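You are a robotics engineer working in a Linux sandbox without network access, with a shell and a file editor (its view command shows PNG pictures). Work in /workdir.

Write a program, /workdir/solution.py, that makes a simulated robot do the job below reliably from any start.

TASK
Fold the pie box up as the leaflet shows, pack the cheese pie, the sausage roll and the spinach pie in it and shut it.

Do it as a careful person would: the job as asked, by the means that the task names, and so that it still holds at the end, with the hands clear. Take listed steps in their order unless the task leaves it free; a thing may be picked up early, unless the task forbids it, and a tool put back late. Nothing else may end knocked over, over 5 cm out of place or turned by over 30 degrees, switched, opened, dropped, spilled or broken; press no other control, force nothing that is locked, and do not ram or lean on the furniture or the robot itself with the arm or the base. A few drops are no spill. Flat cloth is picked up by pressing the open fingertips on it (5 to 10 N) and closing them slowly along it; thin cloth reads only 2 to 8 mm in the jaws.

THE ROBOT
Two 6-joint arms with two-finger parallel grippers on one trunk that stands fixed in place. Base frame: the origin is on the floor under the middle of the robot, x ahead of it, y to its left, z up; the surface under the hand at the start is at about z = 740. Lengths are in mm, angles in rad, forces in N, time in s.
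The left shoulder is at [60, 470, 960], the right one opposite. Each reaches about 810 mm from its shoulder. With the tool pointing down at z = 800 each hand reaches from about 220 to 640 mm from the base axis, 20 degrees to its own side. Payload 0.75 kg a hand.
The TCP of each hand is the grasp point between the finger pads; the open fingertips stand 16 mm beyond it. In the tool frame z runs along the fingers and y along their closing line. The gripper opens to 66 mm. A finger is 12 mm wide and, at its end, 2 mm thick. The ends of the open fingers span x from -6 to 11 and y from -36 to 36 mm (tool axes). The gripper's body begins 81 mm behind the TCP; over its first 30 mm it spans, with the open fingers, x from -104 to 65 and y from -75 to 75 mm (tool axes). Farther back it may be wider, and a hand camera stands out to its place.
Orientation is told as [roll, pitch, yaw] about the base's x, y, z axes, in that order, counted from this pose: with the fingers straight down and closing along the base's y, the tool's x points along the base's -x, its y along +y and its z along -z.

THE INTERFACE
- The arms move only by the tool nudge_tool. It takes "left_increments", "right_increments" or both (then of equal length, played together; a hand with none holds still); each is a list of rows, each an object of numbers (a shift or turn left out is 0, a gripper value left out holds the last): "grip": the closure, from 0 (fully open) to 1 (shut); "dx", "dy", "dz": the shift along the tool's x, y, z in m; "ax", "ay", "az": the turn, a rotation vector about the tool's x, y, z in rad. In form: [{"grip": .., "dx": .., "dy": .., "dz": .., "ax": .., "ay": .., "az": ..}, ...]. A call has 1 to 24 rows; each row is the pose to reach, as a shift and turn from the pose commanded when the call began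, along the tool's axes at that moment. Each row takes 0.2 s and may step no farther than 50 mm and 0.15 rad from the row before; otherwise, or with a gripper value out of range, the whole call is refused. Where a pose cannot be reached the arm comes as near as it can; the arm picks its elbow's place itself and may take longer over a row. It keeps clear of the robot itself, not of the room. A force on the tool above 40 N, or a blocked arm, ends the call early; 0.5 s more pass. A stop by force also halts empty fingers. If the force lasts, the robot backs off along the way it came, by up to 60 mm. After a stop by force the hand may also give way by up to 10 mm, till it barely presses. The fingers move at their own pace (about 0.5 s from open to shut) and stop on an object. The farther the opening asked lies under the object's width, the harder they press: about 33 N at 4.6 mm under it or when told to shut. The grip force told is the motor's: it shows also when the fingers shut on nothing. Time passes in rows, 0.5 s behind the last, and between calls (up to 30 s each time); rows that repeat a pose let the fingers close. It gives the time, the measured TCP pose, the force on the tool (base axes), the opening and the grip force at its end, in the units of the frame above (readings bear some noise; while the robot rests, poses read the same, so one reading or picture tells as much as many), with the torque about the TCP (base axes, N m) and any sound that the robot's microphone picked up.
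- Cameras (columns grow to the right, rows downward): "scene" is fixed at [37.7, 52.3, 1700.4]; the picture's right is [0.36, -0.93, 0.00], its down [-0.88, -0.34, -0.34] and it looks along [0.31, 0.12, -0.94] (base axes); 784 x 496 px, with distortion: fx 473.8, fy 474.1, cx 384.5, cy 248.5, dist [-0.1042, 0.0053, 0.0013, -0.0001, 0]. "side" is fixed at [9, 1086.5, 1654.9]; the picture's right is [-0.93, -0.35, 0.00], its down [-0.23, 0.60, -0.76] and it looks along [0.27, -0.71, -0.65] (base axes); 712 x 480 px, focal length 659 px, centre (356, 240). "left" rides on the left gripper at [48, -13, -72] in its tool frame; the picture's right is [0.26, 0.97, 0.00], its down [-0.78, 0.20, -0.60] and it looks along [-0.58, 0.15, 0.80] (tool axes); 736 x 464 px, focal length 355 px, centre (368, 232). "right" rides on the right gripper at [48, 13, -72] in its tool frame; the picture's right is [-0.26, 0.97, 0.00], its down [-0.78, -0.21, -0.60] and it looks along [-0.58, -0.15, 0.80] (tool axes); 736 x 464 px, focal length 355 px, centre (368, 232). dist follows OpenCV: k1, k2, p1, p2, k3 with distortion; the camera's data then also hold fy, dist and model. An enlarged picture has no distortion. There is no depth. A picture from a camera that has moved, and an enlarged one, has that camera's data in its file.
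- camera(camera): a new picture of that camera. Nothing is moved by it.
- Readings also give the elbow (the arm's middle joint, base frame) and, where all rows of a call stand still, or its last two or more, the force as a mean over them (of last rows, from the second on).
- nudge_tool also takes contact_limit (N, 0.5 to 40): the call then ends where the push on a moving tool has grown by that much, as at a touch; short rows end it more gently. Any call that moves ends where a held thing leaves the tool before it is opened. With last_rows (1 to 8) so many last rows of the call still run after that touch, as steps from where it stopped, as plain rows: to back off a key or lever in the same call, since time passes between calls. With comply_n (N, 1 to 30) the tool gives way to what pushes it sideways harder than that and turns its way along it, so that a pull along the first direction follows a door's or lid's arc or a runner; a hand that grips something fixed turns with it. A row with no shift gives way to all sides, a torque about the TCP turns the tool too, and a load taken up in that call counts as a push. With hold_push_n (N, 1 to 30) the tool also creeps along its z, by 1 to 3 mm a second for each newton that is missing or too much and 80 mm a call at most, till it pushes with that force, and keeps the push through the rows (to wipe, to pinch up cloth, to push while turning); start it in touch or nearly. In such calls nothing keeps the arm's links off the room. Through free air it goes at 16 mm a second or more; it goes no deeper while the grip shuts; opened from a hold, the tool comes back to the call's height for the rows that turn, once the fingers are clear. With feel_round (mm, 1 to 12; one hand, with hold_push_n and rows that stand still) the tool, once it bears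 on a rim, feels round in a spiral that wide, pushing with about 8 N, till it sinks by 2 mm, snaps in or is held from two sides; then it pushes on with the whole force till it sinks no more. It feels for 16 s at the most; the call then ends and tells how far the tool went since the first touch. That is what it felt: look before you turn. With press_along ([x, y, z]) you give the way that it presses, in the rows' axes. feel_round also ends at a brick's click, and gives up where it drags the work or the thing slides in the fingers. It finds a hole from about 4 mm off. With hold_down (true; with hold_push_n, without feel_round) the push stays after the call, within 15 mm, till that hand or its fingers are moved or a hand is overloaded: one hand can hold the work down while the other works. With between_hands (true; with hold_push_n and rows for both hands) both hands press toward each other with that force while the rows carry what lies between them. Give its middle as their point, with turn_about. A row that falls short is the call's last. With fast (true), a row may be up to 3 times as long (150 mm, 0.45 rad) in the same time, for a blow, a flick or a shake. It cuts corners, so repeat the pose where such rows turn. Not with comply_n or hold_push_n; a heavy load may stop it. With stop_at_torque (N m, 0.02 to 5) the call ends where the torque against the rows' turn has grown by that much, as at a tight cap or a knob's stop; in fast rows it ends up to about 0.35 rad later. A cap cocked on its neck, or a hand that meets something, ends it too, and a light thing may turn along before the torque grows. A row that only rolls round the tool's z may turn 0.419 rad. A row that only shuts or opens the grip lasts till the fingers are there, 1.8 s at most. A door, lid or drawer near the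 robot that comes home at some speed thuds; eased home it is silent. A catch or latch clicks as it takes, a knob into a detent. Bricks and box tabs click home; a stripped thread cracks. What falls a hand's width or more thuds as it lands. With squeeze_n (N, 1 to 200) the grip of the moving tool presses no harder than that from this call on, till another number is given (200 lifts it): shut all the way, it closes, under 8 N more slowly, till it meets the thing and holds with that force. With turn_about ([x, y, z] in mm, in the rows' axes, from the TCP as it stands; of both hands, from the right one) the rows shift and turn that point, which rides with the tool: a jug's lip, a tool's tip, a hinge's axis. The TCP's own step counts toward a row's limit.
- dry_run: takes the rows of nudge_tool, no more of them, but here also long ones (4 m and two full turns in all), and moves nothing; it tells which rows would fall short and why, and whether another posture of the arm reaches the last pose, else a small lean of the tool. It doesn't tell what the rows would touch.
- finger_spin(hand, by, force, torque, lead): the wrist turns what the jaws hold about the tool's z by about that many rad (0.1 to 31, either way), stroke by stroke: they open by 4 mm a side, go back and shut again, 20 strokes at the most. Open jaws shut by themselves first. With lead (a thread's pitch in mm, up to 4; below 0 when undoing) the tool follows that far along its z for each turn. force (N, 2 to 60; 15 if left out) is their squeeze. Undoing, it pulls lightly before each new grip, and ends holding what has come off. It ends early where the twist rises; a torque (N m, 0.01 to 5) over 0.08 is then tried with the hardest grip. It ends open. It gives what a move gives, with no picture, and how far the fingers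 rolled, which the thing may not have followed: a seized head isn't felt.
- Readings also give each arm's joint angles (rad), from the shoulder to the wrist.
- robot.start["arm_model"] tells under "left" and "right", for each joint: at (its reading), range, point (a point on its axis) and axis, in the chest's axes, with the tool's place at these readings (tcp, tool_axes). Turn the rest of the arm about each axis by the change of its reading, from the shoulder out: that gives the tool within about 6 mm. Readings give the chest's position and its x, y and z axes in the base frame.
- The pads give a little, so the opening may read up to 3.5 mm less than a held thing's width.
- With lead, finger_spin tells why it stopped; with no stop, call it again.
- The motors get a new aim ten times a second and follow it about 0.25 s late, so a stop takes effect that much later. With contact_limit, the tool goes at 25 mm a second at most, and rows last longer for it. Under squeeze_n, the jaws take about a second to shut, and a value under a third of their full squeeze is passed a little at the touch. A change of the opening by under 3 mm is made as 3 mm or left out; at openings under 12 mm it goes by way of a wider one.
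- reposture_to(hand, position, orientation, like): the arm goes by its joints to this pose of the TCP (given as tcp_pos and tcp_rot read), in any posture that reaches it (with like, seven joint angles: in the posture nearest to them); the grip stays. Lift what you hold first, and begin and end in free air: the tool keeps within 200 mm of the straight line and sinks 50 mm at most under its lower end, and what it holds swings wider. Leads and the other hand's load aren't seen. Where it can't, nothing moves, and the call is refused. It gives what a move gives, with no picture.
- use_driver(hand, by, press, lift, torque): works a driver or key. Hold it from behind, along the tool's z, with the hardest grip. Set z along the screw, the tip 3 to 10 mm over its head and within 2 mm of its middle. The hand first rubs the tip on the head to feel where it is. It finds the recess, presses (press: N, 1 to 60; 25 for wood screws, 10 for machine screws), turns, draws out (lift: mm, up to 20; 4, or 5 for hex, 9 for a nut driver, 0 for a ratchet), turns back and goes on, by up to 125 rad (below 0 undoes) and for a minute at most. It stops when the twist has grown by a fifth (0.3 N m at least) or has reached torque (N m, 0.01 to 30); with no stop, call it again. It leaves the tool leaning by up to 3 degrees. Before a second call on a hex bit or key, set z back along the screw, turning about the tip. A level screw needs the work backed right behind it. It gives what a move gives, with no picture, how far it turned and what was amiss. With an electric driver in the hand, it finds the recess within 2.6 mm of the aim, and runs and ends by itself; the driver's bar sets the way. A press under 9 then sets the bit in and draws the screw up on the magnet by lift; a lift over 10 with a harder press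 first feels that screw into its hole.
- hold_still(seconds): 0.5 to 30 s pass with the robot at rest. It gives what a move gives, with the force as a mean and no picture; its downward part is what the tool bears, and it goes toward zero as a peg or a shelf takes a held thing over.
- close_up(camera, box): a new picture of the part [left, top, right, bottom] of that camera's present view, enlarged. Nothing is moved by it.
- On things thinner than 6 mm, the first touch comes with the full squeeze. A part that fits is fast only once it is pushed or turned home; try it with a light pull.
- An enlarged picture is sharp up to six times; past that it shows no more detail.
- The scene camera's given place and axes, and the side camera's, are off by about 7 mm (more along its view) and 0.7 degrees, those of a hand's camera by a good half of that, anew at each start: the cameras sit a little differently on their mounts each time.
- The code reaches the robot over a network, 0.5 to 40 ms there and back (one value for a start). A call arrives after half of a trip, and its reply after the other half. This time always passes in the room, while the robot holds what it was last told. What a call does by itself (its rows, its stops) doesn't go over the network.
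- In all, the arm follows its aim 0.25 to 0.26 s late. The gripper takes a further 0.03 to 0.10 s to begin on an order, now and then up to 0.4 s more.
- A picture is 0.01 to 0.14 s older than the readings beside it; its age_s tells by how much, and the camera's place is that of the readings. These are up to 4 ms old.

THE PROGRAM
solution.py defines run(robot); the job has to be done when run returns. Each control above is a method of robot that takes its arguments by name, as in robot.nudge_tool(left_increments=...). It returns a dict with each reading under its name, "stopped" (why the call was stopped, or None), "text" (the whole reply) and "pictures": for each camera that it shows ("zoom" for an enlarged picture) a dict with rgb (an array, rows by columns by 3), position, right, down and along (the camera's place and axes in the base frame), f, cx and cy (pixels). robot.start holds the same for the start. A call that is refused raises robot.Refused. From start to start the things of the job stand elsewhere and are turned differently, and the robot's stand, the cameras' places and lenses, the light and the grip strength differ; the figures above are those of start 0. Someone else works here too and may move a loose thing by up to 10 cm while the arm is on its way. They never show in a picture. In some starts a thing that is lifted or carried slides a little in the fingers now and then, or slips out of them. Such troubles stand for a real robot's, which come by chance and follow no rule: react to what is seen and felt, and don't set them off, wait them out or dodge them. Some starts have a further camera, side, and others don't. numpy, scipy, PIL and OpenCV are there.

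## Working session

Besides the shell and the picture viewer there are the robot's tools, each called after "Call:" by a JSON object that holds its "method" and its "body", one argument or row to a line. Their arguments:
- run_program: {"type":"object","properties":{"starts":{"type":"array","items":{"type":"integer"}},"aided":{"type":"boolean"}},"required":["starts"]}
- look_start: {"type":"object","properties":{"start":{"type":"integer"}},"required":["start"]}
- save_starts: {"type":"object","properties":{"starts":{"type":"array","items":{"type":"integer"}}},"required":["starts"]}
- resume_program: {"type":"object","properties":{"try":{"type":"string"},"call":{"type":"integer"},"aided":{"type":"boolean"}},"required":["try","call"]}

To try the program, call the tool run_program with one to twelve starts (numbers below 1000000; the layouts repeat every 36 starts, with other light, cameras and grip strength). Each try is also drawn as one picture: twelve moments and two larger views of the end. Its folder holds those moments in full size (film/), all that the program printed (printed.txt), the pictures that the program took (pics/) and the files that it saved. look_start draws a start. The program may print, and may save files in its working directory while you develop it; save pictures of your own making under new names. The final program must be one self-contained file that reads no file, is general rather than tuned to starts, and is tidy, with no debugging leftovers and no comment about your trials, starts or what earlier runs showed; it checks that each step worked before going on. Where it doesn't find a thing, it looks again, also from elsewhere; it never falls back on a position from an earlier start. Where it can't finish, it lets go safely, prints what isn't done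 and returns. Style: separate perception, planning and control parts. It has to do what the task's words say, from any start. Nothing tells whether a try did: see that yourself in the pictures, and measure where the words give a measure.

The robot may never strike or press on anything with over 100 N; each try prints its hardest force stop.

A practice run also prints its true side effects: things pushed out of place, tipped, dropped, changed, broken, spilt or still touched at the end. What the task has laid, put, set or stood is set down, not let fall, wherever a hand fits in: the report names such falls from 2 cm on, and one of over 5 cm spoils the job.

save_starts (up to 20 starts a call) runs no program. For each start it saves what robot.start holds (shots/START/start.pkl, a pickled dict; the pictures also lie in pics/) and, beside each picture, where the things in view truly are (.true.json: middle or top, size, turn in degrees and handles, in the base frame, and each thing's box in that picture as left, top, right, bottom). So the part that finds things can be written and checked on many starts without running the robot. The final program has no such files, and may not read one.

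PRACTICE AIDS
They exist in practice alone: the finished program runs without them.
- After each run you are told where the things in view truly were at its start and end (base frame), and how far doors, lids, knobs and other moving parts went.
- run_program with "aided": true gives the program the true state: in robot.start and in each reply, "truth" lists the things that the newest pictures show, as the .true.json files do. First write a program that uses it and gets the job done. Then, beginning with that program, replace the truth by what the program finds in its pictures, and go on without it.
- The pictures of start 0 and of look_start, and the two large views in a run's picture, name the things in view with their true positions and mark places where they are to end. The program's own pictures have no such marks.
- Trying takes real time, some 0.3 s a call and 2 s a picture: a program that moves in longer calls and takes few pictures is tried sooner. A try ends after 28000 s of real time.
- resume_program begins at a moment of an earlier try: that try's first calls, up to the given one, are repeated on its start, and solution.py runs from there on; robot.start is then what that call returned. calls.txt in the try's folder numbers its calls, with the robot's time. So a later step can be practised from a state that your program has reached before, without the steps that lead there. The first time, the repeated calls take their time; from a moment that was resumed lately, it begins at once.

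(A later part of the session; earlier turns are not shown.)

Call:
{"method": "run_program", "body": {
  "starts": [1,5,8,9,17,18],
  "aided": true
}}

```text
start 1: the program ran to its end; ended at 506 s after 293 calls; force stops 0; side effects: none; picture: runs/064_start1/film.png
truly, at the start (base frame, mm): pie box middle [371.0, 172.0, 741.0], turned -96.0 degrees; cheese pie middle [526.0, -306.0, 754.0], turned 54.0 degrees; pie box inside top [375.0, 171.0, 742.0], turned -96.0 degrees; sausage roll middle [455.0, -255.0, 755.0], turned 54.0 degrees; spinach pie middle [383.0, -203.0, 754.0], turned 54.0 degrees; pastry tray middle [455.0, -255.0, 744.0], turned 54.0 degrees; pie box front wall middle [281.0, 181.0, 741.0], turned to 0.0 degrees (shut 90.0, open 0.0); pie box right front ear middle [271.0, 67.0, 741.0], turned to -0.0 degrees (shut 90.0, open 0.0); pie box right outer wall middle [359.0, 49.0, 741.0], turned to -0.0 degrees (shut 90.0, open 0.0); pie box right wall top middle [356.0, 15.0, 741.0], turned to 0.0 degrees (shut 90.0, open 0.0); pie box back wall middle [461.0, 163.0, 741.0], turned to -0.0 degrees (shut 90.0, open 0.0); pie box right back ear middle [448.0, 49.0, 741.0], turned to 0.0 degrees (shut 90.0, open 0.0); pie box right inner wall middle [352.0, -18.0, 741.0], turned to 0.0 degrees (shut 90.0, open 0.0); pie box left front ear middle [294.0, 294.0, 741.0], turned to -0.0 degrees (shut 90.0, open 0.0); pie box left outer wall middle [383.0, 294.0, 741.0], turned to -0.0 degrees (shut 90.0, open 0.0); pie box left back ear middle [471.0, 277.0, 741.0], turned to 0.0 degrees (shut 90.0, open 0.0)
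truly, at the end (base frame, mm): pie box middle [369.0, 136.0, 741.0], turned -84.0 degrees; cheese pie middle [526.0, -306.0, 754.0], turned 54.0 degrees; pie box inside top [373.0, 136.0, 742.0], turned -84.0 degrees; sausage roll middle [455.0, -255.0, 755.0], turned 54.0 degrees; spinach pie middle [383.0, -203.0, 754.0], turned 54.0 degrees; pie box left lid wing middle [421.0, 249.0, 864.0], turned to 0.0 degrees (shut 90.0, open 0.0); pie box left inner wall middle [348.0, 326.0, 742.0], turned to 1.1 degrees (shut 90.0, open 0.0); pie box left wall top middle [351.0, 292.0, 741.0], turned to 1.0 degrees (shut 90.0, open 0.0); pie box left front ear middle [296.0, 243.0, 771.0], turned to 0.5 degrees (shut 90.0, open 0.0); pie box left back ear middle [414.0, 256.0, 771.0], turned to 4.1 degrees (shut 90.0, open 0.0); pie box tuck flap middle [437.0, 143.0, 948.0], turned to -0.0 degrees (shut 90.0, open 0.0); dehumidifier fan middle [530.0, -690.0, 910.0], turned to -0.0 degrees (shut 0.0, open 360.0); pie box left outer wall middle [355.0, 258.0, 741.0], turned to 0.0 degrees (shut 90.0, open 0.0); pie box lid middle [433.0, 143.0, 862.0], turned to 0.8 degrees (shut 90.0, open 0.0); pastry tray middle [455.0, -255.0, 744.0], turned 54.0 degrees; pie box front wall middle [308.0, 129.0, 773.0], turned to 85.6 degrees (shut 90.0, open 0.0)
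truly, parts that move: pie box front wall turns from 90 (shut) to 0 (open) degrees: 0 at the start, 0 to 143.6 on the way, 85.6 at the end; pie box right front ear turns from 90 (shut) to 0 (open) degrees: -0 at the start, -6.4 to 148.7 on the way, 87.9 at the end; pie box right outer wall turns from 90 (shut) to 0 (open) degrees: -0 at the start, -3.4 to 90.4 on the way, 51.3 at the end; pie box right wall top turns from 90 (shut) to 0 (open) degrees: 0 at the start, -0.1 to 102.1 on the way, 57.5 at the end; pie box back wall turns from 90 (shut) to 0 (open) degrees: -0 at the start, -0 to 147.3 on the way, 86.6 at the end; pie box right back ear turns from 90 (shut) to 0 (open) degrees: 0 at the start, -20.2 to 159.7 on the way, 95.3 at the end; pie box right inner wall turns from 90 (shut) to 0 (open) degrees: 0 at the start, 0 to 65.8 on the way, 36.8 at the end; pie box left front ear turns from 90 (shut) to 0 (open) degrees: -0 at the start, -26.8 to 55.2 on the way, 0.5 at the end
Could not roll and lock the right side: the tabs did not click home
Could not roll and lock the right side: the tabs did not click home
Not done: roll and lock the right side; fold the left back ear in; fold the left front ear in; raise the left side; roll and lock the left side; pack the cheese pie; pack the spinach pie; pack the sausage roll; fold the lid's left wing; fold the tuck flap; fold the lid's right wing; shut the lid

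start 5: the program ran to its end; ended at 485 s after 277 calls; force stops 0; side effects: none; picture: runs/064_start5/film.png
truly, at the start (base frame, mm): pie box middle [319.0, 163.0, 741.0], turned -57.0 degrees; cheese pie middle [290.0, -148.0, 754.0], turned -124.0 degrees; pie box inside top [322.0, 165.0, 742.0], turned -57.0 degrees; sausage roll middle [363.0, -197.0, 755.0], turned -124.0 degrees; spinach pie middle [436.0, -247.0, 754.0], turned -124.0 degrees; pastry tray middle [363.0, -197.0, 744.0], turned -124.0 degrees; pie box front wall middle [243.0, 114.0, 741.0], turned to 0.0 degrees (shut 90.0, open 0.0); pie box right front ear middle [307.0, 19.0, 741.0], turned to -0.0 degrees (shut 90.0, open 0.0); pie box right outer wall middle [386.0, 60.0, 741.0], turned to -0.0 degrees (shut 90.0, open 0.0); pie box left front ear middle [182.0, 211.0, 741.0], turned to -0.0 degrees (shut 90.0, open 0.0); pie box left outer wall middle [252.0, 266.0, 741.0], turned to -0.0 degrees (shut 90.0, open 0.0); pie box back wall middle [395.0, 212.0, 741.0], turned to -0.0 degrees (shut 90.0, open 0.0); pie box right wall top middle [405.0, 31.0, 741.0], turned to 0.0 degrees (shut 90.0, open 0.0); pie box right inner wall middle [423.0, 3.0, 741.0], turned to 0.0 degrees (shut 90.0, open 0.0); pie box left wall top middle [233.0, 295.0, 741.0], turned to 0.0 degrees (shut 90.0, open 0.0); pie box right back ear middle [456.0, 116.0, 741.0], turned to 0.0 degrees (shut 90.0, open 0.0)
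truly, at the end (base frame, mm): pie box middle [374.0, 146.0, 741.0], turned -83.0 degrees; cheese pie middle [290.0, -148.0, 754.0], turned -124.0 degrees; pie box inside top [378.0, 146.0, 742.0], turned -83.0 degrees; sausage roll middle [363.0, -197.0, 755.0], turned -124.0 degrees; spinach pie middle [436.0, -247.0, 754.0], turned -124.0 degrees; pie box left lid wing middle [424.0, 260.0, 864.0], turned to 0.1 degrees (shut 90.0, open 0.0); dehumidifier fan middle [480.0, -640.0, 910.0], turned to -0.0 degrees (shut 0.0, open 360.0); pie box left inner wall middle [350.0, 335.0, 742.0], turned to 1.0 degrees (shut 90.0, open 0.0); pie box left wall top middle [354.0, 302.0, 741.0], turned to 0.9 degrees (shut 90.0, open 0.0); pie box tuck flap middle [441.0, 154.0, 948.0], turned to -0.0 degrees (shut 90.0, open 0.0); pie box left front ear middle [299.0, 252.0, 771.0], turned to 0.2 degrees (shut 90.0, open 0.0); pie box left back ear middle [418.0, 267.0, 771.0], turned to 1.6 degrees (shut 90.0, open 0.0); pie box left outer wall middle [358.0, 268.0, 741.0], turned to -0.0 degrees (shut 90.0, open 0.0); pie box lid middle [437.0, 154.0, 862.0], turned to 0.9 degrees (shut 90.0, open 0.0); pastry tray middle [363.0, -197.0, 744.0], turned -124.0 degrees; dehumidifier switch middle [352.0, -820.0, 915.0], turned to -0.0 degrees (shut 0.0, open 56.0)
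truly, parts that move: pie box front wall turns from 90 (shut) to 0 (open) degrees: 0 at the start, 0 to 143.7 on the way, 85.7 at the end; pie box right front ear turns from 90 (shut) to 0 (open) degrees: -0 at the start, -6.4 to 152.4 on the way, 88.4 at the end; pie box right outer wall turns from 90 (shut) to 0 (open) degrees: -0 at the start, -4 to 90.4 on the way, 51.3 at the end; pie box left front ear turns from 90 (shut) to 0 (open) degrees: -0 at the start, -27.6 to 68.6 on the way, 0.2 at the end; pie box left outer wall turns from 90 (shut) to 0 (open) degrees: -0 at the start, -0 to 2.7 on the way, -0 at the end; pie box back wall turns from 90 (shut) to 0 (open) degrees: -0 at the start, -0 to 147.4 on the way, 86.9 at the end; pie box right wall top turns from 90 (shut) to 0 (open) degrees: 0 at the start, -0.2 to 101.1 on the way, 57.4 at the end; pie box right inner wall turns from 90 (shut) to 0 (open) degrees: 0 at the start, 0 to 65.7 on the way, 36.9 at the end
Could not roll and lock the right side: the tabs did not click home
Could not roll and lock the right side: the tabs did not click home
Not done: roll and lock the right side; fold the left back ear in; fold the left front ear in; raise the left side; roll and lock the left side; pack the cheese pie; pack the spinach pie; pack the sausage roll; fold the lid's left wing; fold the tuck flap; fold the lid's right wing; shut the lid

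start 8: the program ran to its end; ended at 873 s after 507 calls; force stops 0; side effects: none; picture: runs/064_start8/film.png
truly, at the start (base frame, mm): pie box middle [362.0, 20.0, 741.0], turned -126.0 degrees; cheese pie middle [600.0, -329.0, 754.0], turned 78.0 degrees; pie box inside top [365.0, 18.0, 742.0], turned -126.0 degrees; sausage roll middle [514.0, -311.0, 755.0], turned 78.0 degrees; spinach pie middle [428.0, -293.0, 754.0], turned 78.0 degrees; pie box front wall middle [288.0, 72.0, 741.0], turned to 0.0 degrees (shut 90.0, open 0.0); pie box back wall middle [436.0, -33.0, 741.0], turned to -0.0 degrees (shut 90.0, open 0.0); pie box left outer wall middle [433.0, 120.0, 741.0], turned to -0.0 degrees (shut 90.0, open 0.0); pie box right outer wall middle [290.0, -80.0, 741.0], turned to -0.0 degrees (shut 90.0, open 0.0); pie box left front ear middle [356.0, 165.0, 741.0], turned to -0.0 degrees (shut 90.0, open 0.0); pie box right front ear middle [223.0, -22.0, 741.0], turned to -0.0 degrees (shut 90.0, open 0.0); pie box left back ear middle [501.0, 61.0, 741.0], turned to 0.0 degrees (shut 90.0, open 0.0); pie box right back ear middle [368.0, -125.0, 741.0], turned to 0.0 degrees (shut 90.0, open 0.0); pie box left wall top middle [453.0, 148.0, 741.0], turned to 0.0 degrees (shut 90.0, open 0.0); pie box right wall top middle [270.0, -108.0, 741.0], turned to 0.0 degrees (shut 90.0, open 0.0); pie box left inner wall middle [473.0, 175.0, 741.0], turned to 0.0 degrees (shut 90.0, open 0.0)
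truly, at the end (base frame, mm): pie box middle [387.0, 155.0, 741.0], turned -84.0 degrees; cheese pie middle [400.0, 206.0, 751.0], turned 6.0 degrees; pie box inside top [391.0, 155.0, 742.0], turned -84.0 degrees; sausage roll middle [394.0, 153.0, 753.0], turned -173.0 degrees; spinach pie middle [423.0, 111.0, 752.0], turned -110.0 degrees; pie box left wall top middle [378.0, 243.0, 805.0], turned to 88.3 degrees (shut 90.0, open 0.0); pie box left outer wall middle [377.0, 245.0, 773.0], turned to 89.6 degrees (shut 90.0, open 0.0); pie box left lid wing middle [377.0, 236.0, 780.0], turned to 91.3 degrees (shut 90.0, open 0.0); pie box left front ear middle [345.0, 239.0, 772.0], turned to 89.5 degrees (shut 90.0, open 0.0); pie box left inner wall middle [378.0, 240.0, 774.0], turned to 91.0 degrees (shut 90.0, open 0.0); pie box left back ear middle [409.0, 247.0, 771.0], turned to 89.5 degrees (shut 90.0, open 0.0); pastry tray middle [514.0, -311.0, 744.0], turned 78.0 degrees; dehumidifier fan middle [530.0, -740.0, 910.0], turned to -0.0 degrees (shut 0.0, open 360.0); pie box lid middle [387.0, 155.0, 804.0], turned to 89.8 degrees (shut 90.0, open 0.0); pie box tuck flap middle [331.0, 149.0, 774.0], turned to 89.9 degrees (shut 90.0, open 0.0); pie box front wall middle [329.0, 148.0, 773.0], turned to 89.3 degrees (shut 90.0, open 0.0)
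truly, parts that move: pie box front wall turns from 90 (shut) to 0 (open) degrees: 0 at the start, 0 to 143.3 on the way, 89.3 at the end; pie box back wall turns from 90 (shut) to 0 (open) degrees: -0 at the start, -0 to 147.1 on the way, 91.2 at the end; pie box left outer wall turns from 90 (shut) to 0 (open) degrees: -0 at the start, -0.2 to 90.4 on the way, 89.6 at the end; pie box right outer wall turns from 90 (shut) to 0 (open) degrees: -0 at the start, -3.4 to 90.4 on the way, 89.6 at the end; pie box left front ear turns from 90 (shut) to 0 (open) degrees: -0 at the start, -27.5 to 150.7 on the way, 89.5 at the end; pie box right front ear turns from 90 (shut) to 0 (open) degrees: -0 at the start, -6.4 to 148.2 on the way, 89.5 at the end; pie box left back ear turns from 90 (shut) to 0 (open) degrees: 0 at the start, -28.7 to 154.6 on the way, 89.5 at the end; pie box right back ear turns from 90 (shut) to 0 (open) degrees: 0 at the start, -19.8 to 160.7 on the way, 89.5 at the end
Could not pack the cheese pie: it is not in the jaws as it should be
The box is folded, packed and shut.

start 9: the program ran to its end; ended at 748 s after 442 calls; force stops 0; side effects: none; picture: runs/064_start9/film.png
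truly, at the start (base frame, mm): pie box middle [384.0, 315.0, 741.0], turned -69.0 degrees; cheese pie middle [409.0, -136.0, 754.0], turned -29.0 degrees; pie box inside top [387.0, 316.0, 742.0], turned -69.0 degrees; sausage roll middle [452.0, -59.0, 755.0], turned -29.0 degrees; spinach pie middle [495.0, 18.0, 754.0], turned -29.0 degrees; pie box back wall middle [468.0, 347.0, 741.0], turned to -0.0 degrees (shut 90.0, open 0.0); pie box right back ear middle [507.0, 240.0, 741.0], turned to 0.0 degrees (shut 90.0, open 0.0); pie box right outer wall middle [428.0, 200.0, 741.0], turned to -0.0 degrees (shut 90.0, open 0.0); pie box front wall middle [299.0, 282.0, 741.0], turned to 0.0 degrees (shut 90.0, open 0.0); pie box right wall top middle [440.0, 168.0, 741.0], turned to 0.0 degrees (shut 90.0, open 0.0); pie box lid middle [552.0, 379.0, 741.0], turned to -0.0 degrees (shut 90.0, open 0.0); pie box left back ear middle [426.0, 453.0, 741.0], turned to 0.0 degrees (shut 90.0, open 0.0); pie box left outer wall middle [340.0, 429.0, 741.0], turned to -0.0 degrees (shut 90.0, open 0.0); pie box right front ear middle [341.0, 176.0, 741.0], turned to -0.0 degrees (shut 90.0, open 0.0); pie box right lid wing middle [591.0, 280.0, 741.0], turned to 0.0 degrees (shut 90.0, open 0.0); pie box right inner wall middle [452.0, 136.0, 741.0], turned to 0.0 degrees (shut 90.0, open 0.0)
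truly, at the end (base frame, mm): pie box middle [373.0, 154.0, 741.0], turned -89.0 degrees; cheese pie middle [409.0, -136.0, 754.0], turned -29.0 degrees; pie box inside top [377.0, 154.0, 742.0], turned -89.0 degrees; sausage roll middle [452.0, -59.0, 755.0], turned -29.0 degrees; spinach pie middle [495.0, 18.0, 754.0], turned -29.0 degrees; dehumidifier fan middle [530.0, -490.0, 910.0], turned to -0.0 degrees (shut 0.0, open 360.0); pie box left inner wall middle [370.0, 310.0, 817.0], turned to 0.6 degrees (shut 90.0, open 0.0); dehumidifier switch middle [402.0, -670.0, 915.0], turned to -0.0 degrees (shut 0.0, open 56.0); pie box left lid wing middle [434.0, 262.0, 864.0], turned to 0.1 degrees (shut 90.0, open 0.0); pie box left wall top middle [371.0, 289.0, 791.0], turned to 0.6 degrees (shut 90.0, open 0.0); pie box tuck flap middle [438.0, 155.0, 948.0], turned to -0.0 degrees (shut 90.0, open 0.0); pie box left outer wall middle [371.0, 266.0, 765.0], turned to 49.0 degrees (shut 90.0, open 0.0); pie box left front ear middle [339.0, 241.0, 772.0], turned to 92.0 degrees (shut 90.0, open 0.0); pie box left back ear middle [405.0, 243.0, 772.0], turned to 91.2 degrees (shut 90.0, open 0.0); pie box lid middle [435.0, 155.0, 862.0], turned to 0.1 degrees (shut 90.0, open 0.0); pie box front wall middle [314.0, 153.0, 773.0], turned to 89.8 degrees (shut 90.0, open 0.0)
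truly, parts that move: pie box back wall turns from 90 (shut) to 0 (open) degrees: -0 at the start, -0 to 146.8 on the way, 87.9 at the end; pie box right back ear turns from 90 (shut) to 0 (open) degrees: 0 at the start, -19.5 to 157.6 on the way, 89.6 at the end; pie box right outer wall turns from 90 (shut) to 0 (open) degrees: -0 at the start, -1 to 90.4 on the way, 89.6 at the end; pie box front wall turns from 90 (shut) to 0 (open) degrees: 0 at the start, 0 to 143.6 on the way, 89.8 at the end; pie box right wall top turns from 90 (shut) to 0 (open) degrees: 0 at the start, -0.1 to 100.8 on the way, 89.6 at the end; pie box lid turns from 90 (shut) to 0 (open) degrees: -0 at the start, -0.2 to 2.1 on the way, 0.1 at the end; pie box left back ear turns from 90 (shut) to 0 (open) degrees: 0 at the start, -27.9 to 153.4 on the way, 91.2 at the end; pie box left outer wall turns from 90 (shut) to 0 (open) degrees: -0 at the start, -0.3 to 90.4 on the way, 49 at the end
Could not raise the back wall: the blank does not slide to its place
Could not roll and lock the left side: there is no room for the box
Could not roll and lock the left side: there is no room for the box
Not done: roll and lock the left side; pack the cheese pie; pack the spinach pie; pack the sausage roll; fold the lid's left wing; fold the tuck flap; fold the lid's right wing; shut the lid

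start 17: the program ran to its end; ended at 512 s after 307 calls; force stops 0; side effects: none; picture: runs/064_start17/film.png
truly, at the start (base frame, mm): pie box middle [318.0, 54.0, 741.0], turned -116.0 degrees; cheese pie middle [270.0, -235.0, 755.0], turned -105.0 degrees; pie box inside top [322.0, 52.0, 742.0], turned -116.0 degrees; sausage roll middle [355.0, -258.0, 756.0], turned -105.0 degrees; spinach pie middle [440.0, -280.0, 755.0], turned -105.0 degrees; pie box back wall middle [399.0, 13.0, 741.0], turned to 0.0 degrees (shut 90.0, open 0.0); pastry tray middle [355.0, -257.0, 745.0], turned -105.0 degrees; pie box right back ear middle [347.0, -89.0, 741.0], turned to 0.0 degrees (shut 90.0, open 0.0); pie box right outer wall middle [264.0, -57.0, 741.0], turned to 0.1 degrees (shut 90.0, open 0.0); pie box left back ear middle [449.0, 116.0, 741.0], turned to 0.0 degrees (shut 90.0, open 0.0); pie box front wall middle [238.0, 94.0, 741.0], turned to -0.0 degrees (shut 90.0, open 0.0); pie box lid middle [479.0, -27.0, 741.0], turned to 0.0 degrees (shut 90.0, open 0.0); pie box left outer wall middle [373.0, 164.0, 741.0], turned to -0.0 degrees (shut 90.0, open 0.0); pie box right wall top middle [248.0, -87.0, 741.0], turned to -0.1 degrees (shut 90.0, open 0.0); pie box right front ear middle [188.0, -9.0, 741.0], turned to -0.0 degrees (shut 90.0, open 0.0); pie box right lid wing middle [433.0, -123.0, 741.0], turned to 0.0 degrees (shut 90.0, open 0.0)
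truly, at the end (base frame, mm): pie box middle [376.0, 140.0, 741.0], turned -82.0 degrees; cheese pie middle [283.0, -210.0, 754.0], turned -112.0 degrees; pie box inside top [379.0, 141.0, 742.0], turned -82.0 degrees; sausage roll middle [365.0, -242.0, 755.0], turned -111.0 degrees; spinach pie middle [447.0, -275.0, 754.0], turned -111.0 degrees; pie box left lid wing middle [432.0, 256.0, 863.0], turned to 0.2 degrees (shut 90.0, open 0.0); dehumidifier fan middle [480.0, -690.0, 910.0], turned to -0.0 degrees (shut 0.0, open 360.0); pie box left inner wall middle [349.0, 329.0, 742.0], turned to 1.0 degrees (shut 90.0, open 0.0); pie box left wall top middle [354.0, 296.0, 741.0], turned to 1.0 degrees (shut 90.0, open 0.0); pie box left front ear middle [302.0, 246.0, 771.0], turned to 0.5 degrees (shut 90.0, open 0.0); pie box left back ear middle [420.0, 262.0, 771.0], turned to 2.9 degrees (shut 90.0, open 0.0); pie box tuck flap middle [456.0, 151.0, 947.0], turned to -0.0 degrees (shut 90.0, open 0.0); pie box left outer wall middle [359.0, 262.0, 741.0], turned to -0.0 degrees (shut 90.0, open 0.0); pastry tray middle [365.0, -242.0, 744.0], turned -111.0 degrees; pie box lid middle [446.0, 150.0, 862.0], turned to -0.1 degrees (shut 90.0, open 0.0); pie box front wall middle [318.0, 132.0, 773.0], turned to 90.3 degrees (shut 90.0, open 0.0)
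truly, parts that move: pie box back wall turns from 90 (shut) to 0 (open) degrees: 0 at the start, 0 to 145.7 on the way, 83.9 at the end; pie box right back ear turns from 90 (shut) to 0 (open) degrees: 0 at the start, -10.2 to 158.2 on the way, 89.8 at the end; pie box right outer wall turns from 90 (shut) to 0 (open) degrees: 0.1 at the start, -2.1 to 90.4 on the way, 89.6 at the end; pie box left back ear turns from 90 (shut) to 0 (open) degrees: 0 at the start, -25.8 to 41.4 on the way, 2.9 at the end; pie box front wall turns from 90 (shut) to 0 (open) degrees: -0 at the start, -0 to 142.4 on the way, 90.3 at the end; pie box lid turns from 90 (shut) to 0 (open) degrees: 0 at the start, -0.3 to 2 on the way, -0.1 at the end; pie box left outer wall turns from 90 (shut) to 0 (open) degrees: -0 at the start, -0.6 to 1.9 on the way, -0 at the end; pie box right wall top turns from 90 (shut) to 0 (open) degrees: -0.1 at the start, -0.2 to 85.4 on the way, 84 at the end
Could not roll and lock the right side: the tabs did not click home
Could not roll and lock the right side: the tabs did not click home
Not done: roll and lock the right side; fold the left back ear in; fold the left front ear in; raise the left side; roll and lock the left side; pack the cheese pie; pack the spinach pie; pack the sausage roll; fold the lid's left wing; fold the tuck flap; fold the lid's right wing; shut the lid

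start 18: the program ran to its end; ended at 867 s after 508 calls; force stops 0; side effects: none; picture: runs/064_start18/film.png
truly, at the start (base frame, mm): pie box middle [402.0, 286.0, 741.0], turned -104.0 degrees; cheese pie middle [364.0, -95.0, 754.0], turned -70.0 degrees; pie box inside top [406.0, 285.0, 742.0], turned -104.0 degrees; sausage roll middle [447.0, -64.0, 755.0], turned -70.0 degrees; spinach pie middle [529.0, -34.0, 754.0], turned -70.0 degrees; pie box right outer wall middle [372.0, 166.0, 741.0], turned to -0.0 degrees (shut 90.0, open 0.0); pie box front wall middle [314.0, 308.0, 741.0], turned to 0.0 degrees (shut 90.0, open 0.0); pie box right wall top middle [363.0, 133.0, 741.0], turned to 0.0 degrees (shut 90.0, open 0.0); pie box right inner wall middle [355.0, 100.0, 741.0], turned to 0.0 degrees (shut 90.0, open 0.0); pie box right back ear middle [460.0, 153.0, 741.0], turned to 0.0 degrees (shut 90.0, open 0.0); pie box back wall middle [490.0, 263.0, 741.0], turned to -0.0 degrees (shut 90.0, open 0.0); pie box left front ear middle [344.0, 418.0, 741.0], turned to -0.0 degrees (shut 90.0, open 0.0); pie box left outer wall middle [432.0, 405.0, 741.0], turned to -0.0 degrees (shut 90.0, open 0.0); pie box left back ear middle [516.0, 375.0, 741.0], turned to 0.0 degrees (shut 90.0, open 0.0); pie box right lid wing middle [551.0, 138.0, 741.0], turned to 0.0 degrees (shut 90.0, open 0.0); pie box lid middle [576.0, 241.0, 741.0], turned to -0.0 degrees (shut 90.0, open 0.0)
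truly, at the end (base frame, mm): pie box middle [368.0, 150.0, 741.0], turned -87.0 degrees; cheese pie middle [384.0, 203.0, 752.0], turned -177.0 degrees; pie box inside top [372.0, 151.0, 742.0], turned -87.0 degrees; sausage roll middle [376.0, 150.0, 753.0], turned 3.0 degrees; dehumidifier fan middle [580.0, -540.0, 910.0], turned to -0.0 degrees (shut 0.0, open 360.0); pie box left wall top middle [363.0, 239.0, 805.0], turned to 88.2 degrees (shut 90.0, open 0.0); pie box left outer wall middle [363.0, 241.0, 773.0], turned to 89.6 degrees (shut 90.0, open 0.0); pie box left lid wing middle [363.0, 232.0, 779.0], turned to 91.1 degrees (shut 90.0, open 0.0); pie box left front ear middle [330.0, 237.0, 772.0], turned to 89.5 degrees (shut 90.0, open 0.0); pie box left inner wall middle [363.0, 236.0, 774.0], turned to 91.1 degrees (shut 90.0, open 0.0); pie box left back ear middle [395.0, 241.0, 771.0], turned to 89.5 degrees (shut 90.0, open 0.0); pie box lid middle [369.0, 150.0, 804.0], turned to 90.8 degrees (shut 90.0, open 0.0); pie box tuck flap middle [312.0, 147.0, 773.0], turned to 88.8 degrees (shut 90.0, open 0.0); pie box front wall middle [309.0, 147.0, 773.0], turned to 89.4 degrees (shut 90.0, open 0.0); pie box back wall middle [426.0, 154.0, 773.0], turned to 90.6 degrees (shut 90.0, open 0.0)
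truly, parts that move: pie box right outer wall turns from 90 (shut) to 0 (open) degrees: -0 at the start, -1.1 to 90.4 on the way, 89.6 at the end; pie box front wall turns from 90 (shut) to 0 (open) degrees: 0 at the start, 0 to 143.4 on the way, 89.4 at the end; pie box right wall top turns from 90 (shut) to 0 (open) degrees: 0 at the start, -0.2 to 100.7 on the way, 87.7 at the end; pie box right inner wall turns from 90 (shut) to 0 (open) degrees: 0 at the start, 0 to 103.9 on the way, 91.6 at the end; pie box right back ear turns from 90 (shut) to 0 (open) degrees: 0 at the start, -20.3 to 155.6 on the way, 89.5 at the end; pie box back wall turns from 90 (shut) to 0 (open) degrees: -0 at the start, -0 to 147.4 on the way, 90.6 at the end; pie box left front ear turns from 90 (shut) to 0 (open) degrees: -0 at the start, -27.4 to 151.2 on the way, 89.5 at the end; pie box left outer wall turns from 90 (shut) to 0 (open) degrees: -0 at the start, -0 to 90.4 on the way, 89.6 at the end
The box is folded, packed and shut.
```

```bash
cd /workdir
./st 64:1,5,17,8 'roll and lock the right' 1 | cut -c1-130 | grep -v "r\[2[0-9][0-9] " | awk '/^06/{n=0} {n++} n==1||n==2||n>7' | head -75
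```

```text
064_start1
== roll and lock the right side  #228 t400 cpu27 box(367,143,-83) FW=85 BW=87 LBE=4 RFE=88 RBE=89 RO=47
 #241 r[77 -4 84] w56 F[6 -4 1] box(370,143,-82) RBE=91 RT=41 RI=12
 #242 r[67 -3 63] w56 F[6 -4 2] box(370,143,-82) RT=74 
 #243 r[70 0 41] w45 F[6 -4 2] box(370,143,-82) RBE=90 RT=97 RI=23
 #244 r[79 3 28] w24 F[6 -5 3] box(371,145,-82) BW=86 RT=102 RI=53
 #245 r[83 4 30] w15 F[5 -4 4] box(371,144,-82) RO=89 RT=100 RI=66
 #246 r[83 4 30] w16 F[5 -4 2] box(371,143,-82) 
 #247 r[83 3 28] w16 F[-7 5 12] box(370,143,-82) RT=99 
 #248 r[83 3 27] w17 F[0 -0 16] box(370,143,-82) RT=100 
 #249 r[82 1 18] w19 F[-6 4 15] box(369,142,-83) RT=99 
 #250 r[80 -0 17] w66 F[-2 1 -3] box(368,141,-83) BW=85 RBE=89 RO=88 RT=86 RI=57
 #251 r[80 -23 82] w66 F[-8 4 -2] box(368,140,-83) FW=91 RFE=88 RBE=88 RO=51 RT=58 RI=37
!! roll and lock the right side: the tabs did not click home lock_side
 #254 r[549 -65 275] w66 F[-0 4 2] box(369,140,-83) FW=90 
 #256 l[-38 -53 42] w28 F[1 -0 0] box(369,140,-83) FW=86 
  look #261 v1 ag0.95/383 1.1s d[-2 3 0] r[-1 0 -0] RBE+5 RO+36 RT-70 RI-32
064_start17
== roll and lock the right side  #242 t406 cpu28 box(373,145,-82) FW=84 BW=84 RFE=89 RBE=89 RO=46
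 #255 r[75 -10 84] w56 F[6 -3 2] box(376,145,-81) RT=41 RI=12
 #256 r[64 -8 63] w56 F[5 -4 1] box(376,145,-81) BW=83 RT=65 RI=22
 #257 r[67 -5 41] w45 F[6 -4 2] box(376,146,-81) FW=89 RT=77 RI=45
 #258 r[79 -1 26] w23 F[7 -5 3] box(377,147,-81) FW=90 BW=84 RBE=89 RO=89 RT=83 RI=75
 #259 r[87 -2 26] w6 F[8 -5 2] box(378,148,-80) FW=89 RBE=90 RO=90 RT=74 RI=106
 #261 r[87 -4 14] w6 F[-1 -0 8] box(377,146,-81) FW=90 RT=81 RI=100
 #262 r[86 -5 8] w6 F[-3 1 8] box(376,144,-82) RT=82 RI=98
 #263 r[87 -6 3] w6 F[-6 4 12] box(375,143,-82) RT=83 
 #264 r[86 -5 7] w66 F[-5 3 -2] box(375,145,-82) RT=81 
 #265 r[85 -32 69] w66 F[-8 4 -2] box(375,144,-82) 
!! roll and lock the right side: the tabs did not click home lock_side
  look #275 v1 ag0.97/465 1.0s d[-4 2 1] r[-0 0 -0] RT-102 RI-77
064_start5
== roll and lock the right side  #212 t379 cpu25 box(375,150,-82) FW=85 BW=87 RFE=90 RBE=89 RO=48
 #225 r[78 -14 83] w56 F[7 -4 1] box(376,151,-82) RT=40 RI=12
 #226 r[70 -13 61] w56 F[6 -4 2] box(376,151,-82) RT=74 
 #227 r[71 -8 40] w45 F[6 -4 3] box(376,151,-82) RT=99 RI=21
 #228 r[82 -6 29] w24 F[3 -3 2] box(378,153,-81) BW=86 RT=101 RI=56
 #229 r[83 -6 30] w15 F[7 -5 3] box(377,151,-81) RO=89 RT=99 RI=66
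 #231 r[84 -6 28] w16 F[3 -1 14] box(377,152,-81) 
 #233 r[82 -9 17] w19 F[-5 4 15] box(375,149,-82) 
 #234 r[81 -8 16] w66 F[-0 0 -4] box(375,149,-83) BW=85 RBE=89 RO=88 RT=86 RI=57
 #235 r[81 -33 83] w66 F[-8 5 -1] box(375,148,-82) RFE=89 RBE=88 RO=51 RT=57 RI=37
!! roll and lock the right side: the tabs did not click home lock_side
 #236 r[85 -34 83] w66 F[2 -1 -2] box(375,149,-82) 
 #240 l[-36 -62 43] w28 F[1 -0 0] box(375,149,-82) FW=86 
  look #245 v1 ag0.98/301 0.9s d[-1 -5 0] r[-0 -0 -0] RBE+4 RT-16 RI-34
064_start8
== roll and lock the right side  #232 t407 cpu26 box(374,145,-82) FW=85 BW=86 RFE=87 RBE=89 RO=48
 #245 r[84 -12 82] w56 F[6 -4 0] box(377,147,-80) RBE=91 RO=90 RT=40 RI=12
 #246 r[73 -11 62] w56 F[4 -5 3] box(377,147,-80) RT=78 
 #247 r[73 -7 41] w45 F[5 -3 3] box(377,146,-81) BW=85 RBE=90 RO=89 RT=96 RI=30
 #248 r[82 -4 27] w23 F[6 -4 3] box(377,147,-81) BW=86 RO=90 RT=102 RI=58
 #249 r[88 -5 27] w5 F[7 -5 2] box(378,147,-81) BW=85 RT=78 RI=102
 #250 r[87 -6 28] w6 F[3 -2 2] box(378,147,-80) 
 #251 r[88 -5 26] w6 F[-1 2 11] box(378,147,-81) RT=88 RI=92  heard: click, click
 #252 r[88 -4 27] w22 F[-0 0 -2] box(377,146,-81) BW=87 
```

```bash
cd /workdir && ./st 64:17 'raise the back' 1 | cut -c1-150; grep "^==" runs/064_start17/log.txt | sed -n 3,8p | cut -c1-130; grep -h "^== raise the front\|^== roll and lock the right" runs/064_start{1,5,8,9,18}/log.txt | cut -c1-120 | grep -v RT=
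```

```text
064_start17
== raise the back wall  #31 t63 cpu7 box(318,54,-116)
 #41 l[-222 -37 1] w0 F[4 2 16] r[155 4 1] w0 F[6 -2 6] box(308,141,-102)
 #42 l[-227 -43 45] w0 F[-0 3 -2] r[156 3 51] w0 F[1 0 -3] box(308,142,-102)
 #56 l[-205 -5 1] w0 F[3 6 8] r[178 3 1] w0 F[8 -2 9] box(301,167,-98)
 #77 l[-76 78 33] w66 F[-2 -4 1] box(301,167,-98) LBE=22
 #91 l[-120 87 25] w1 F[0 5 -3] box(299,162,-99) LBE=41
 #92 l[-119 87 25] w1 F[1 4 -2] box(299,163,-99) 
 #93 l[-124 71 33] w1 F[0 2 -1] box(298,163,-99) BW=43 LBE=25
 #94 l[-128 56 33] w1 F[1 1 4] box(298,164,-101) BW=88 LBE~0
 #97 l[-126 52 32] w1 F[3 -4 1] box(414,198,-113) BW=89 LBE=9
 #98 l[-125 43 31] w1 F[-3 4 -2] box(417,195,-110) BW=132 LBE=-17
 #99 l[-123 38 31] w2 F[-2 4 -0] box(408,198,-114) BW=146 LBE=-26 RBE=-7
 #100 box(395,210,-121) z2 tilt2 BW=145 LBE=-23 RBE=-10
 #101 l[-127 44 26] w1 F[4 -2 4] box(409,202,-118) z41 tilt14 BW=109 LBE=6 LT=10 LI=6 RBE~0
 #102 l[-123 48 33] w28 F[1 -2 3] box(407,211,-118) BW=86 LBE=4 LT~0 LI~0
 #103 l[-164 40 52] w28 F[1 -1 -2] box(405,212,-116) BW=84 LBE~0
== raise the front wall  #107 t184 cpu14 box(405,212,-116) BW=84 
== fold the right back ear in  #169 t280 cpu20 box(421,199,-109) FW=84 BW=78 
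== fold the right front ear in  #191 t318 cpu22 box(385,155,-101) z35 tilt14 FW=89 BW=65 LT=6 LI=5 RBE=95 
== raise the right side  #203 t341 cpu24 box(384,154,-102) z35 tilt14 FW=88 BW=65 LT=6 LI=5 RFE=90 RBE=95 
== set the back wall upright  #221 t377 cpu26 box(372,137,-91) z25 tilt9 FW=88 BW=65 LT=4 RFE=90 RBE=95 RO=50 
== roll and lock the right side  #242 t406 cpu28 box(373,145,-82) FW=84 BW=84 RFE=89 RBE=89 RO=46 
== raise the front wall  #93 t177 cpu12 box(397,209,-114) BW=87 LBE=5 RBE=-8 
== roll and lock the right side  #228 t400 cpu27 box(367,143,-83) FW=85 BW=87 LBE=4 RFE=88 RBE=89 RO=47 
== raise the front wall  #93 t172 cpu13 box(415,209,-113) BW=87 RBE=-8 
== roll and lock the right side  #212 t379 cpu25 box(375,150,-82) FW=85 BW=87 RFE=90 RBE=89 RO=48 
== raise the front wall  #112 t200 cpu13 box(410,208,-114) BW=86 RBE=-7 
== roll and lock the right side  #232 t407 cpu26 box(374,145,-82) FW=85 BW=86 RFE=87 RBE=89 RO=48 
== raise the front wall  #187 t278 cpu23 box(406,251,-123) BW=86 LBE=4 RBE=-20 
== roll and lock the right side  #341 t539 cpu61 box(358,149,-84) FW=85 BW=86 RFE=88 RBE=89 RO=47 
== raise the front wall  #92 t171 cpu12 box(398,251,-117) BW=86 RBE=-8 
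== roll and lock the right side  #242 t410 cpu29 box(373,145,-83) FW=85 BW=87 RFE=87 RBE=89 RO=47 
```

```bash
cd /workdir && ./st 64:9 'raise the back' 1 | cut -c1-140; ./st 64:8 'pack the cheese' 2 | cut -c1-150 | grep -v " l\[" ; grep -n "nudge\|hold" runs/064_start8/calls.txt | wc -l; cat dev/why.py | head -30
```

```text
064_start9
== raise the back wall  #31 t64 cpu6 box(384,315,-69)
 #42 l[-194 -71 2] w0 F[-6 0 20] r[207 -54 -1] w0 F[-3 7 6] box(359,302,-76)
 #43 l[-192 -71 53] w0 F[0 3 -2] r[207 -67 28] w0 F[-4 4 -3] box(355,300,-77)
 #57 l[-197 -6 3] w0 F[-6 4 8] r[192 -51 -0] w0 F[-2 6 6] box(326,288,-84)
 #58 l[-192 -14 52] w0 F[-1 1 -3] r[191 -71 33] w0 F[-5 3 -2] box(323,287,-85)
 #72 l[-196 -5 4] w0 F[-4 3 8] r[192 -34 -0] w0 F[-3 5 5] box(305,282,-89)
 #73 l[-192 -11 53] w0 F[-1 1 -3] r[194 -52 37] w0 F[-5 4 -2] box(302,281,-90)
 #87 l[-198 -7 4] w0 F[-4 3 4] r[192 -19 -0] w0 F[-3 6 3] box(295,280,-92)
 #88 l[-194 -9 54] w0 F[-0 1 -2] r[194 -35 41] w0 F[-5 2 -2] box(293,280,-92)
 #102 l[-195 -4 4] w0 F[-3 4 5] r[192 -14 -2] w0 F[-5 5 2] box(289,280,-93)
 #103 l[-195 -7 55] w0 F[-0 2 -1] r[192 -21 43] w0 F[-6 3 -3] box(288,279,-93)
!! raise the back wall: the blank does not slide to its place slide<raise_wall
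064_start8
== pack the cheese pie  #329 t573 cpu35 box(412,148,-73) FW=90 BW=88
 #330 r[84 2 32] w28 F[-2 2 1] box(412,148,-73) 
 #332 r[524 -191 269] w28 F[0 4 2] box(412,148,-73) BW=89
  spot #349 cheese pie scene [-2 -1] hand [-1 -1] 1
!! pack the cheese pie: it is not in the jaws as it should be feel<pack
== pack the cheese pie  #358 t620 cpu37 box(348,96,-3) FW=90 BW=89
  spot #361 cheese pie scene [-4 0] hand [-1 -1] 1
360
import sys; a_=sys.argv[1:]; sys.argv=sys.argv[:1]; exec(open('/workdir/dev/fake2.py').read())
n=int(a_[0]); j=J(Fake(pickle.load(open('/workdir/shots/%d/start.pkl'%n,'rb')))); j.lay=layout(n); j.survey(); P=j.planner
A=dict(j.angles); S={}
S['back']=wall_station('back',A); A=dict(A,back=83); S['front']=wall_station('front',A); A=dict(A,front=90,back=80)
for side in('right','left'):
    S['ear '+side]=ear_station(side,A); A={**A,side+' back ear':86,side+' front ear':86}; S['raise '+side]=raising_station(side,A); A={**A,side+' outer':48}; S['roll '+side]=rolling_station(side,A)
    A={**A,'back':90,**{side+' '+k:90 for k in('outer','top','inner')}}
S['pack']=packing_station(A); S['lid']=lid_station(A)
def why(k,at=None):
    s=S[k]; x,y,yaw=at or s.preferred; pose=on_table(x,y,rad(yaw))@s.lift; sp=P.spaces(14); print(k,x,y,yaw,'leeway',[round(P.leeway(h,pose,P.obstacles())) for h in s.shapes])
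    for st in s.strokes:
        arm=P.arms[st.hand]; q=None; o=[]
        for tool,w in st.keys:
            q=arm.posture(pose@tool,slack=.06,over=st.over) if q is None else arm.solve(pose@tool,q,slack=.06)
            if q is None: o.append('NONE'); continue
            lo,hi=arm.comfort(q); m=np.minimum(q-lo,hi-q)*(500,500,250,150,200,150); g=sp[st.hand].nearest(q,w,('table',))
            o.append(('j%d:%.0f'%(m.argmin(),m.min()) if m.min()<20 else '.')+('%s/%s:%d'%(g[2],g[1],g[0]) if g[0]<16 else ''))
        if any(x!='.' for x in o): print('    ',st.hand,*o)
if 'quiet' in a_: pass
elif len(a_)>1: why(a_[1],tuple(map(float,a_[2:])) or None)
else:
    for k in S: why(k)
```

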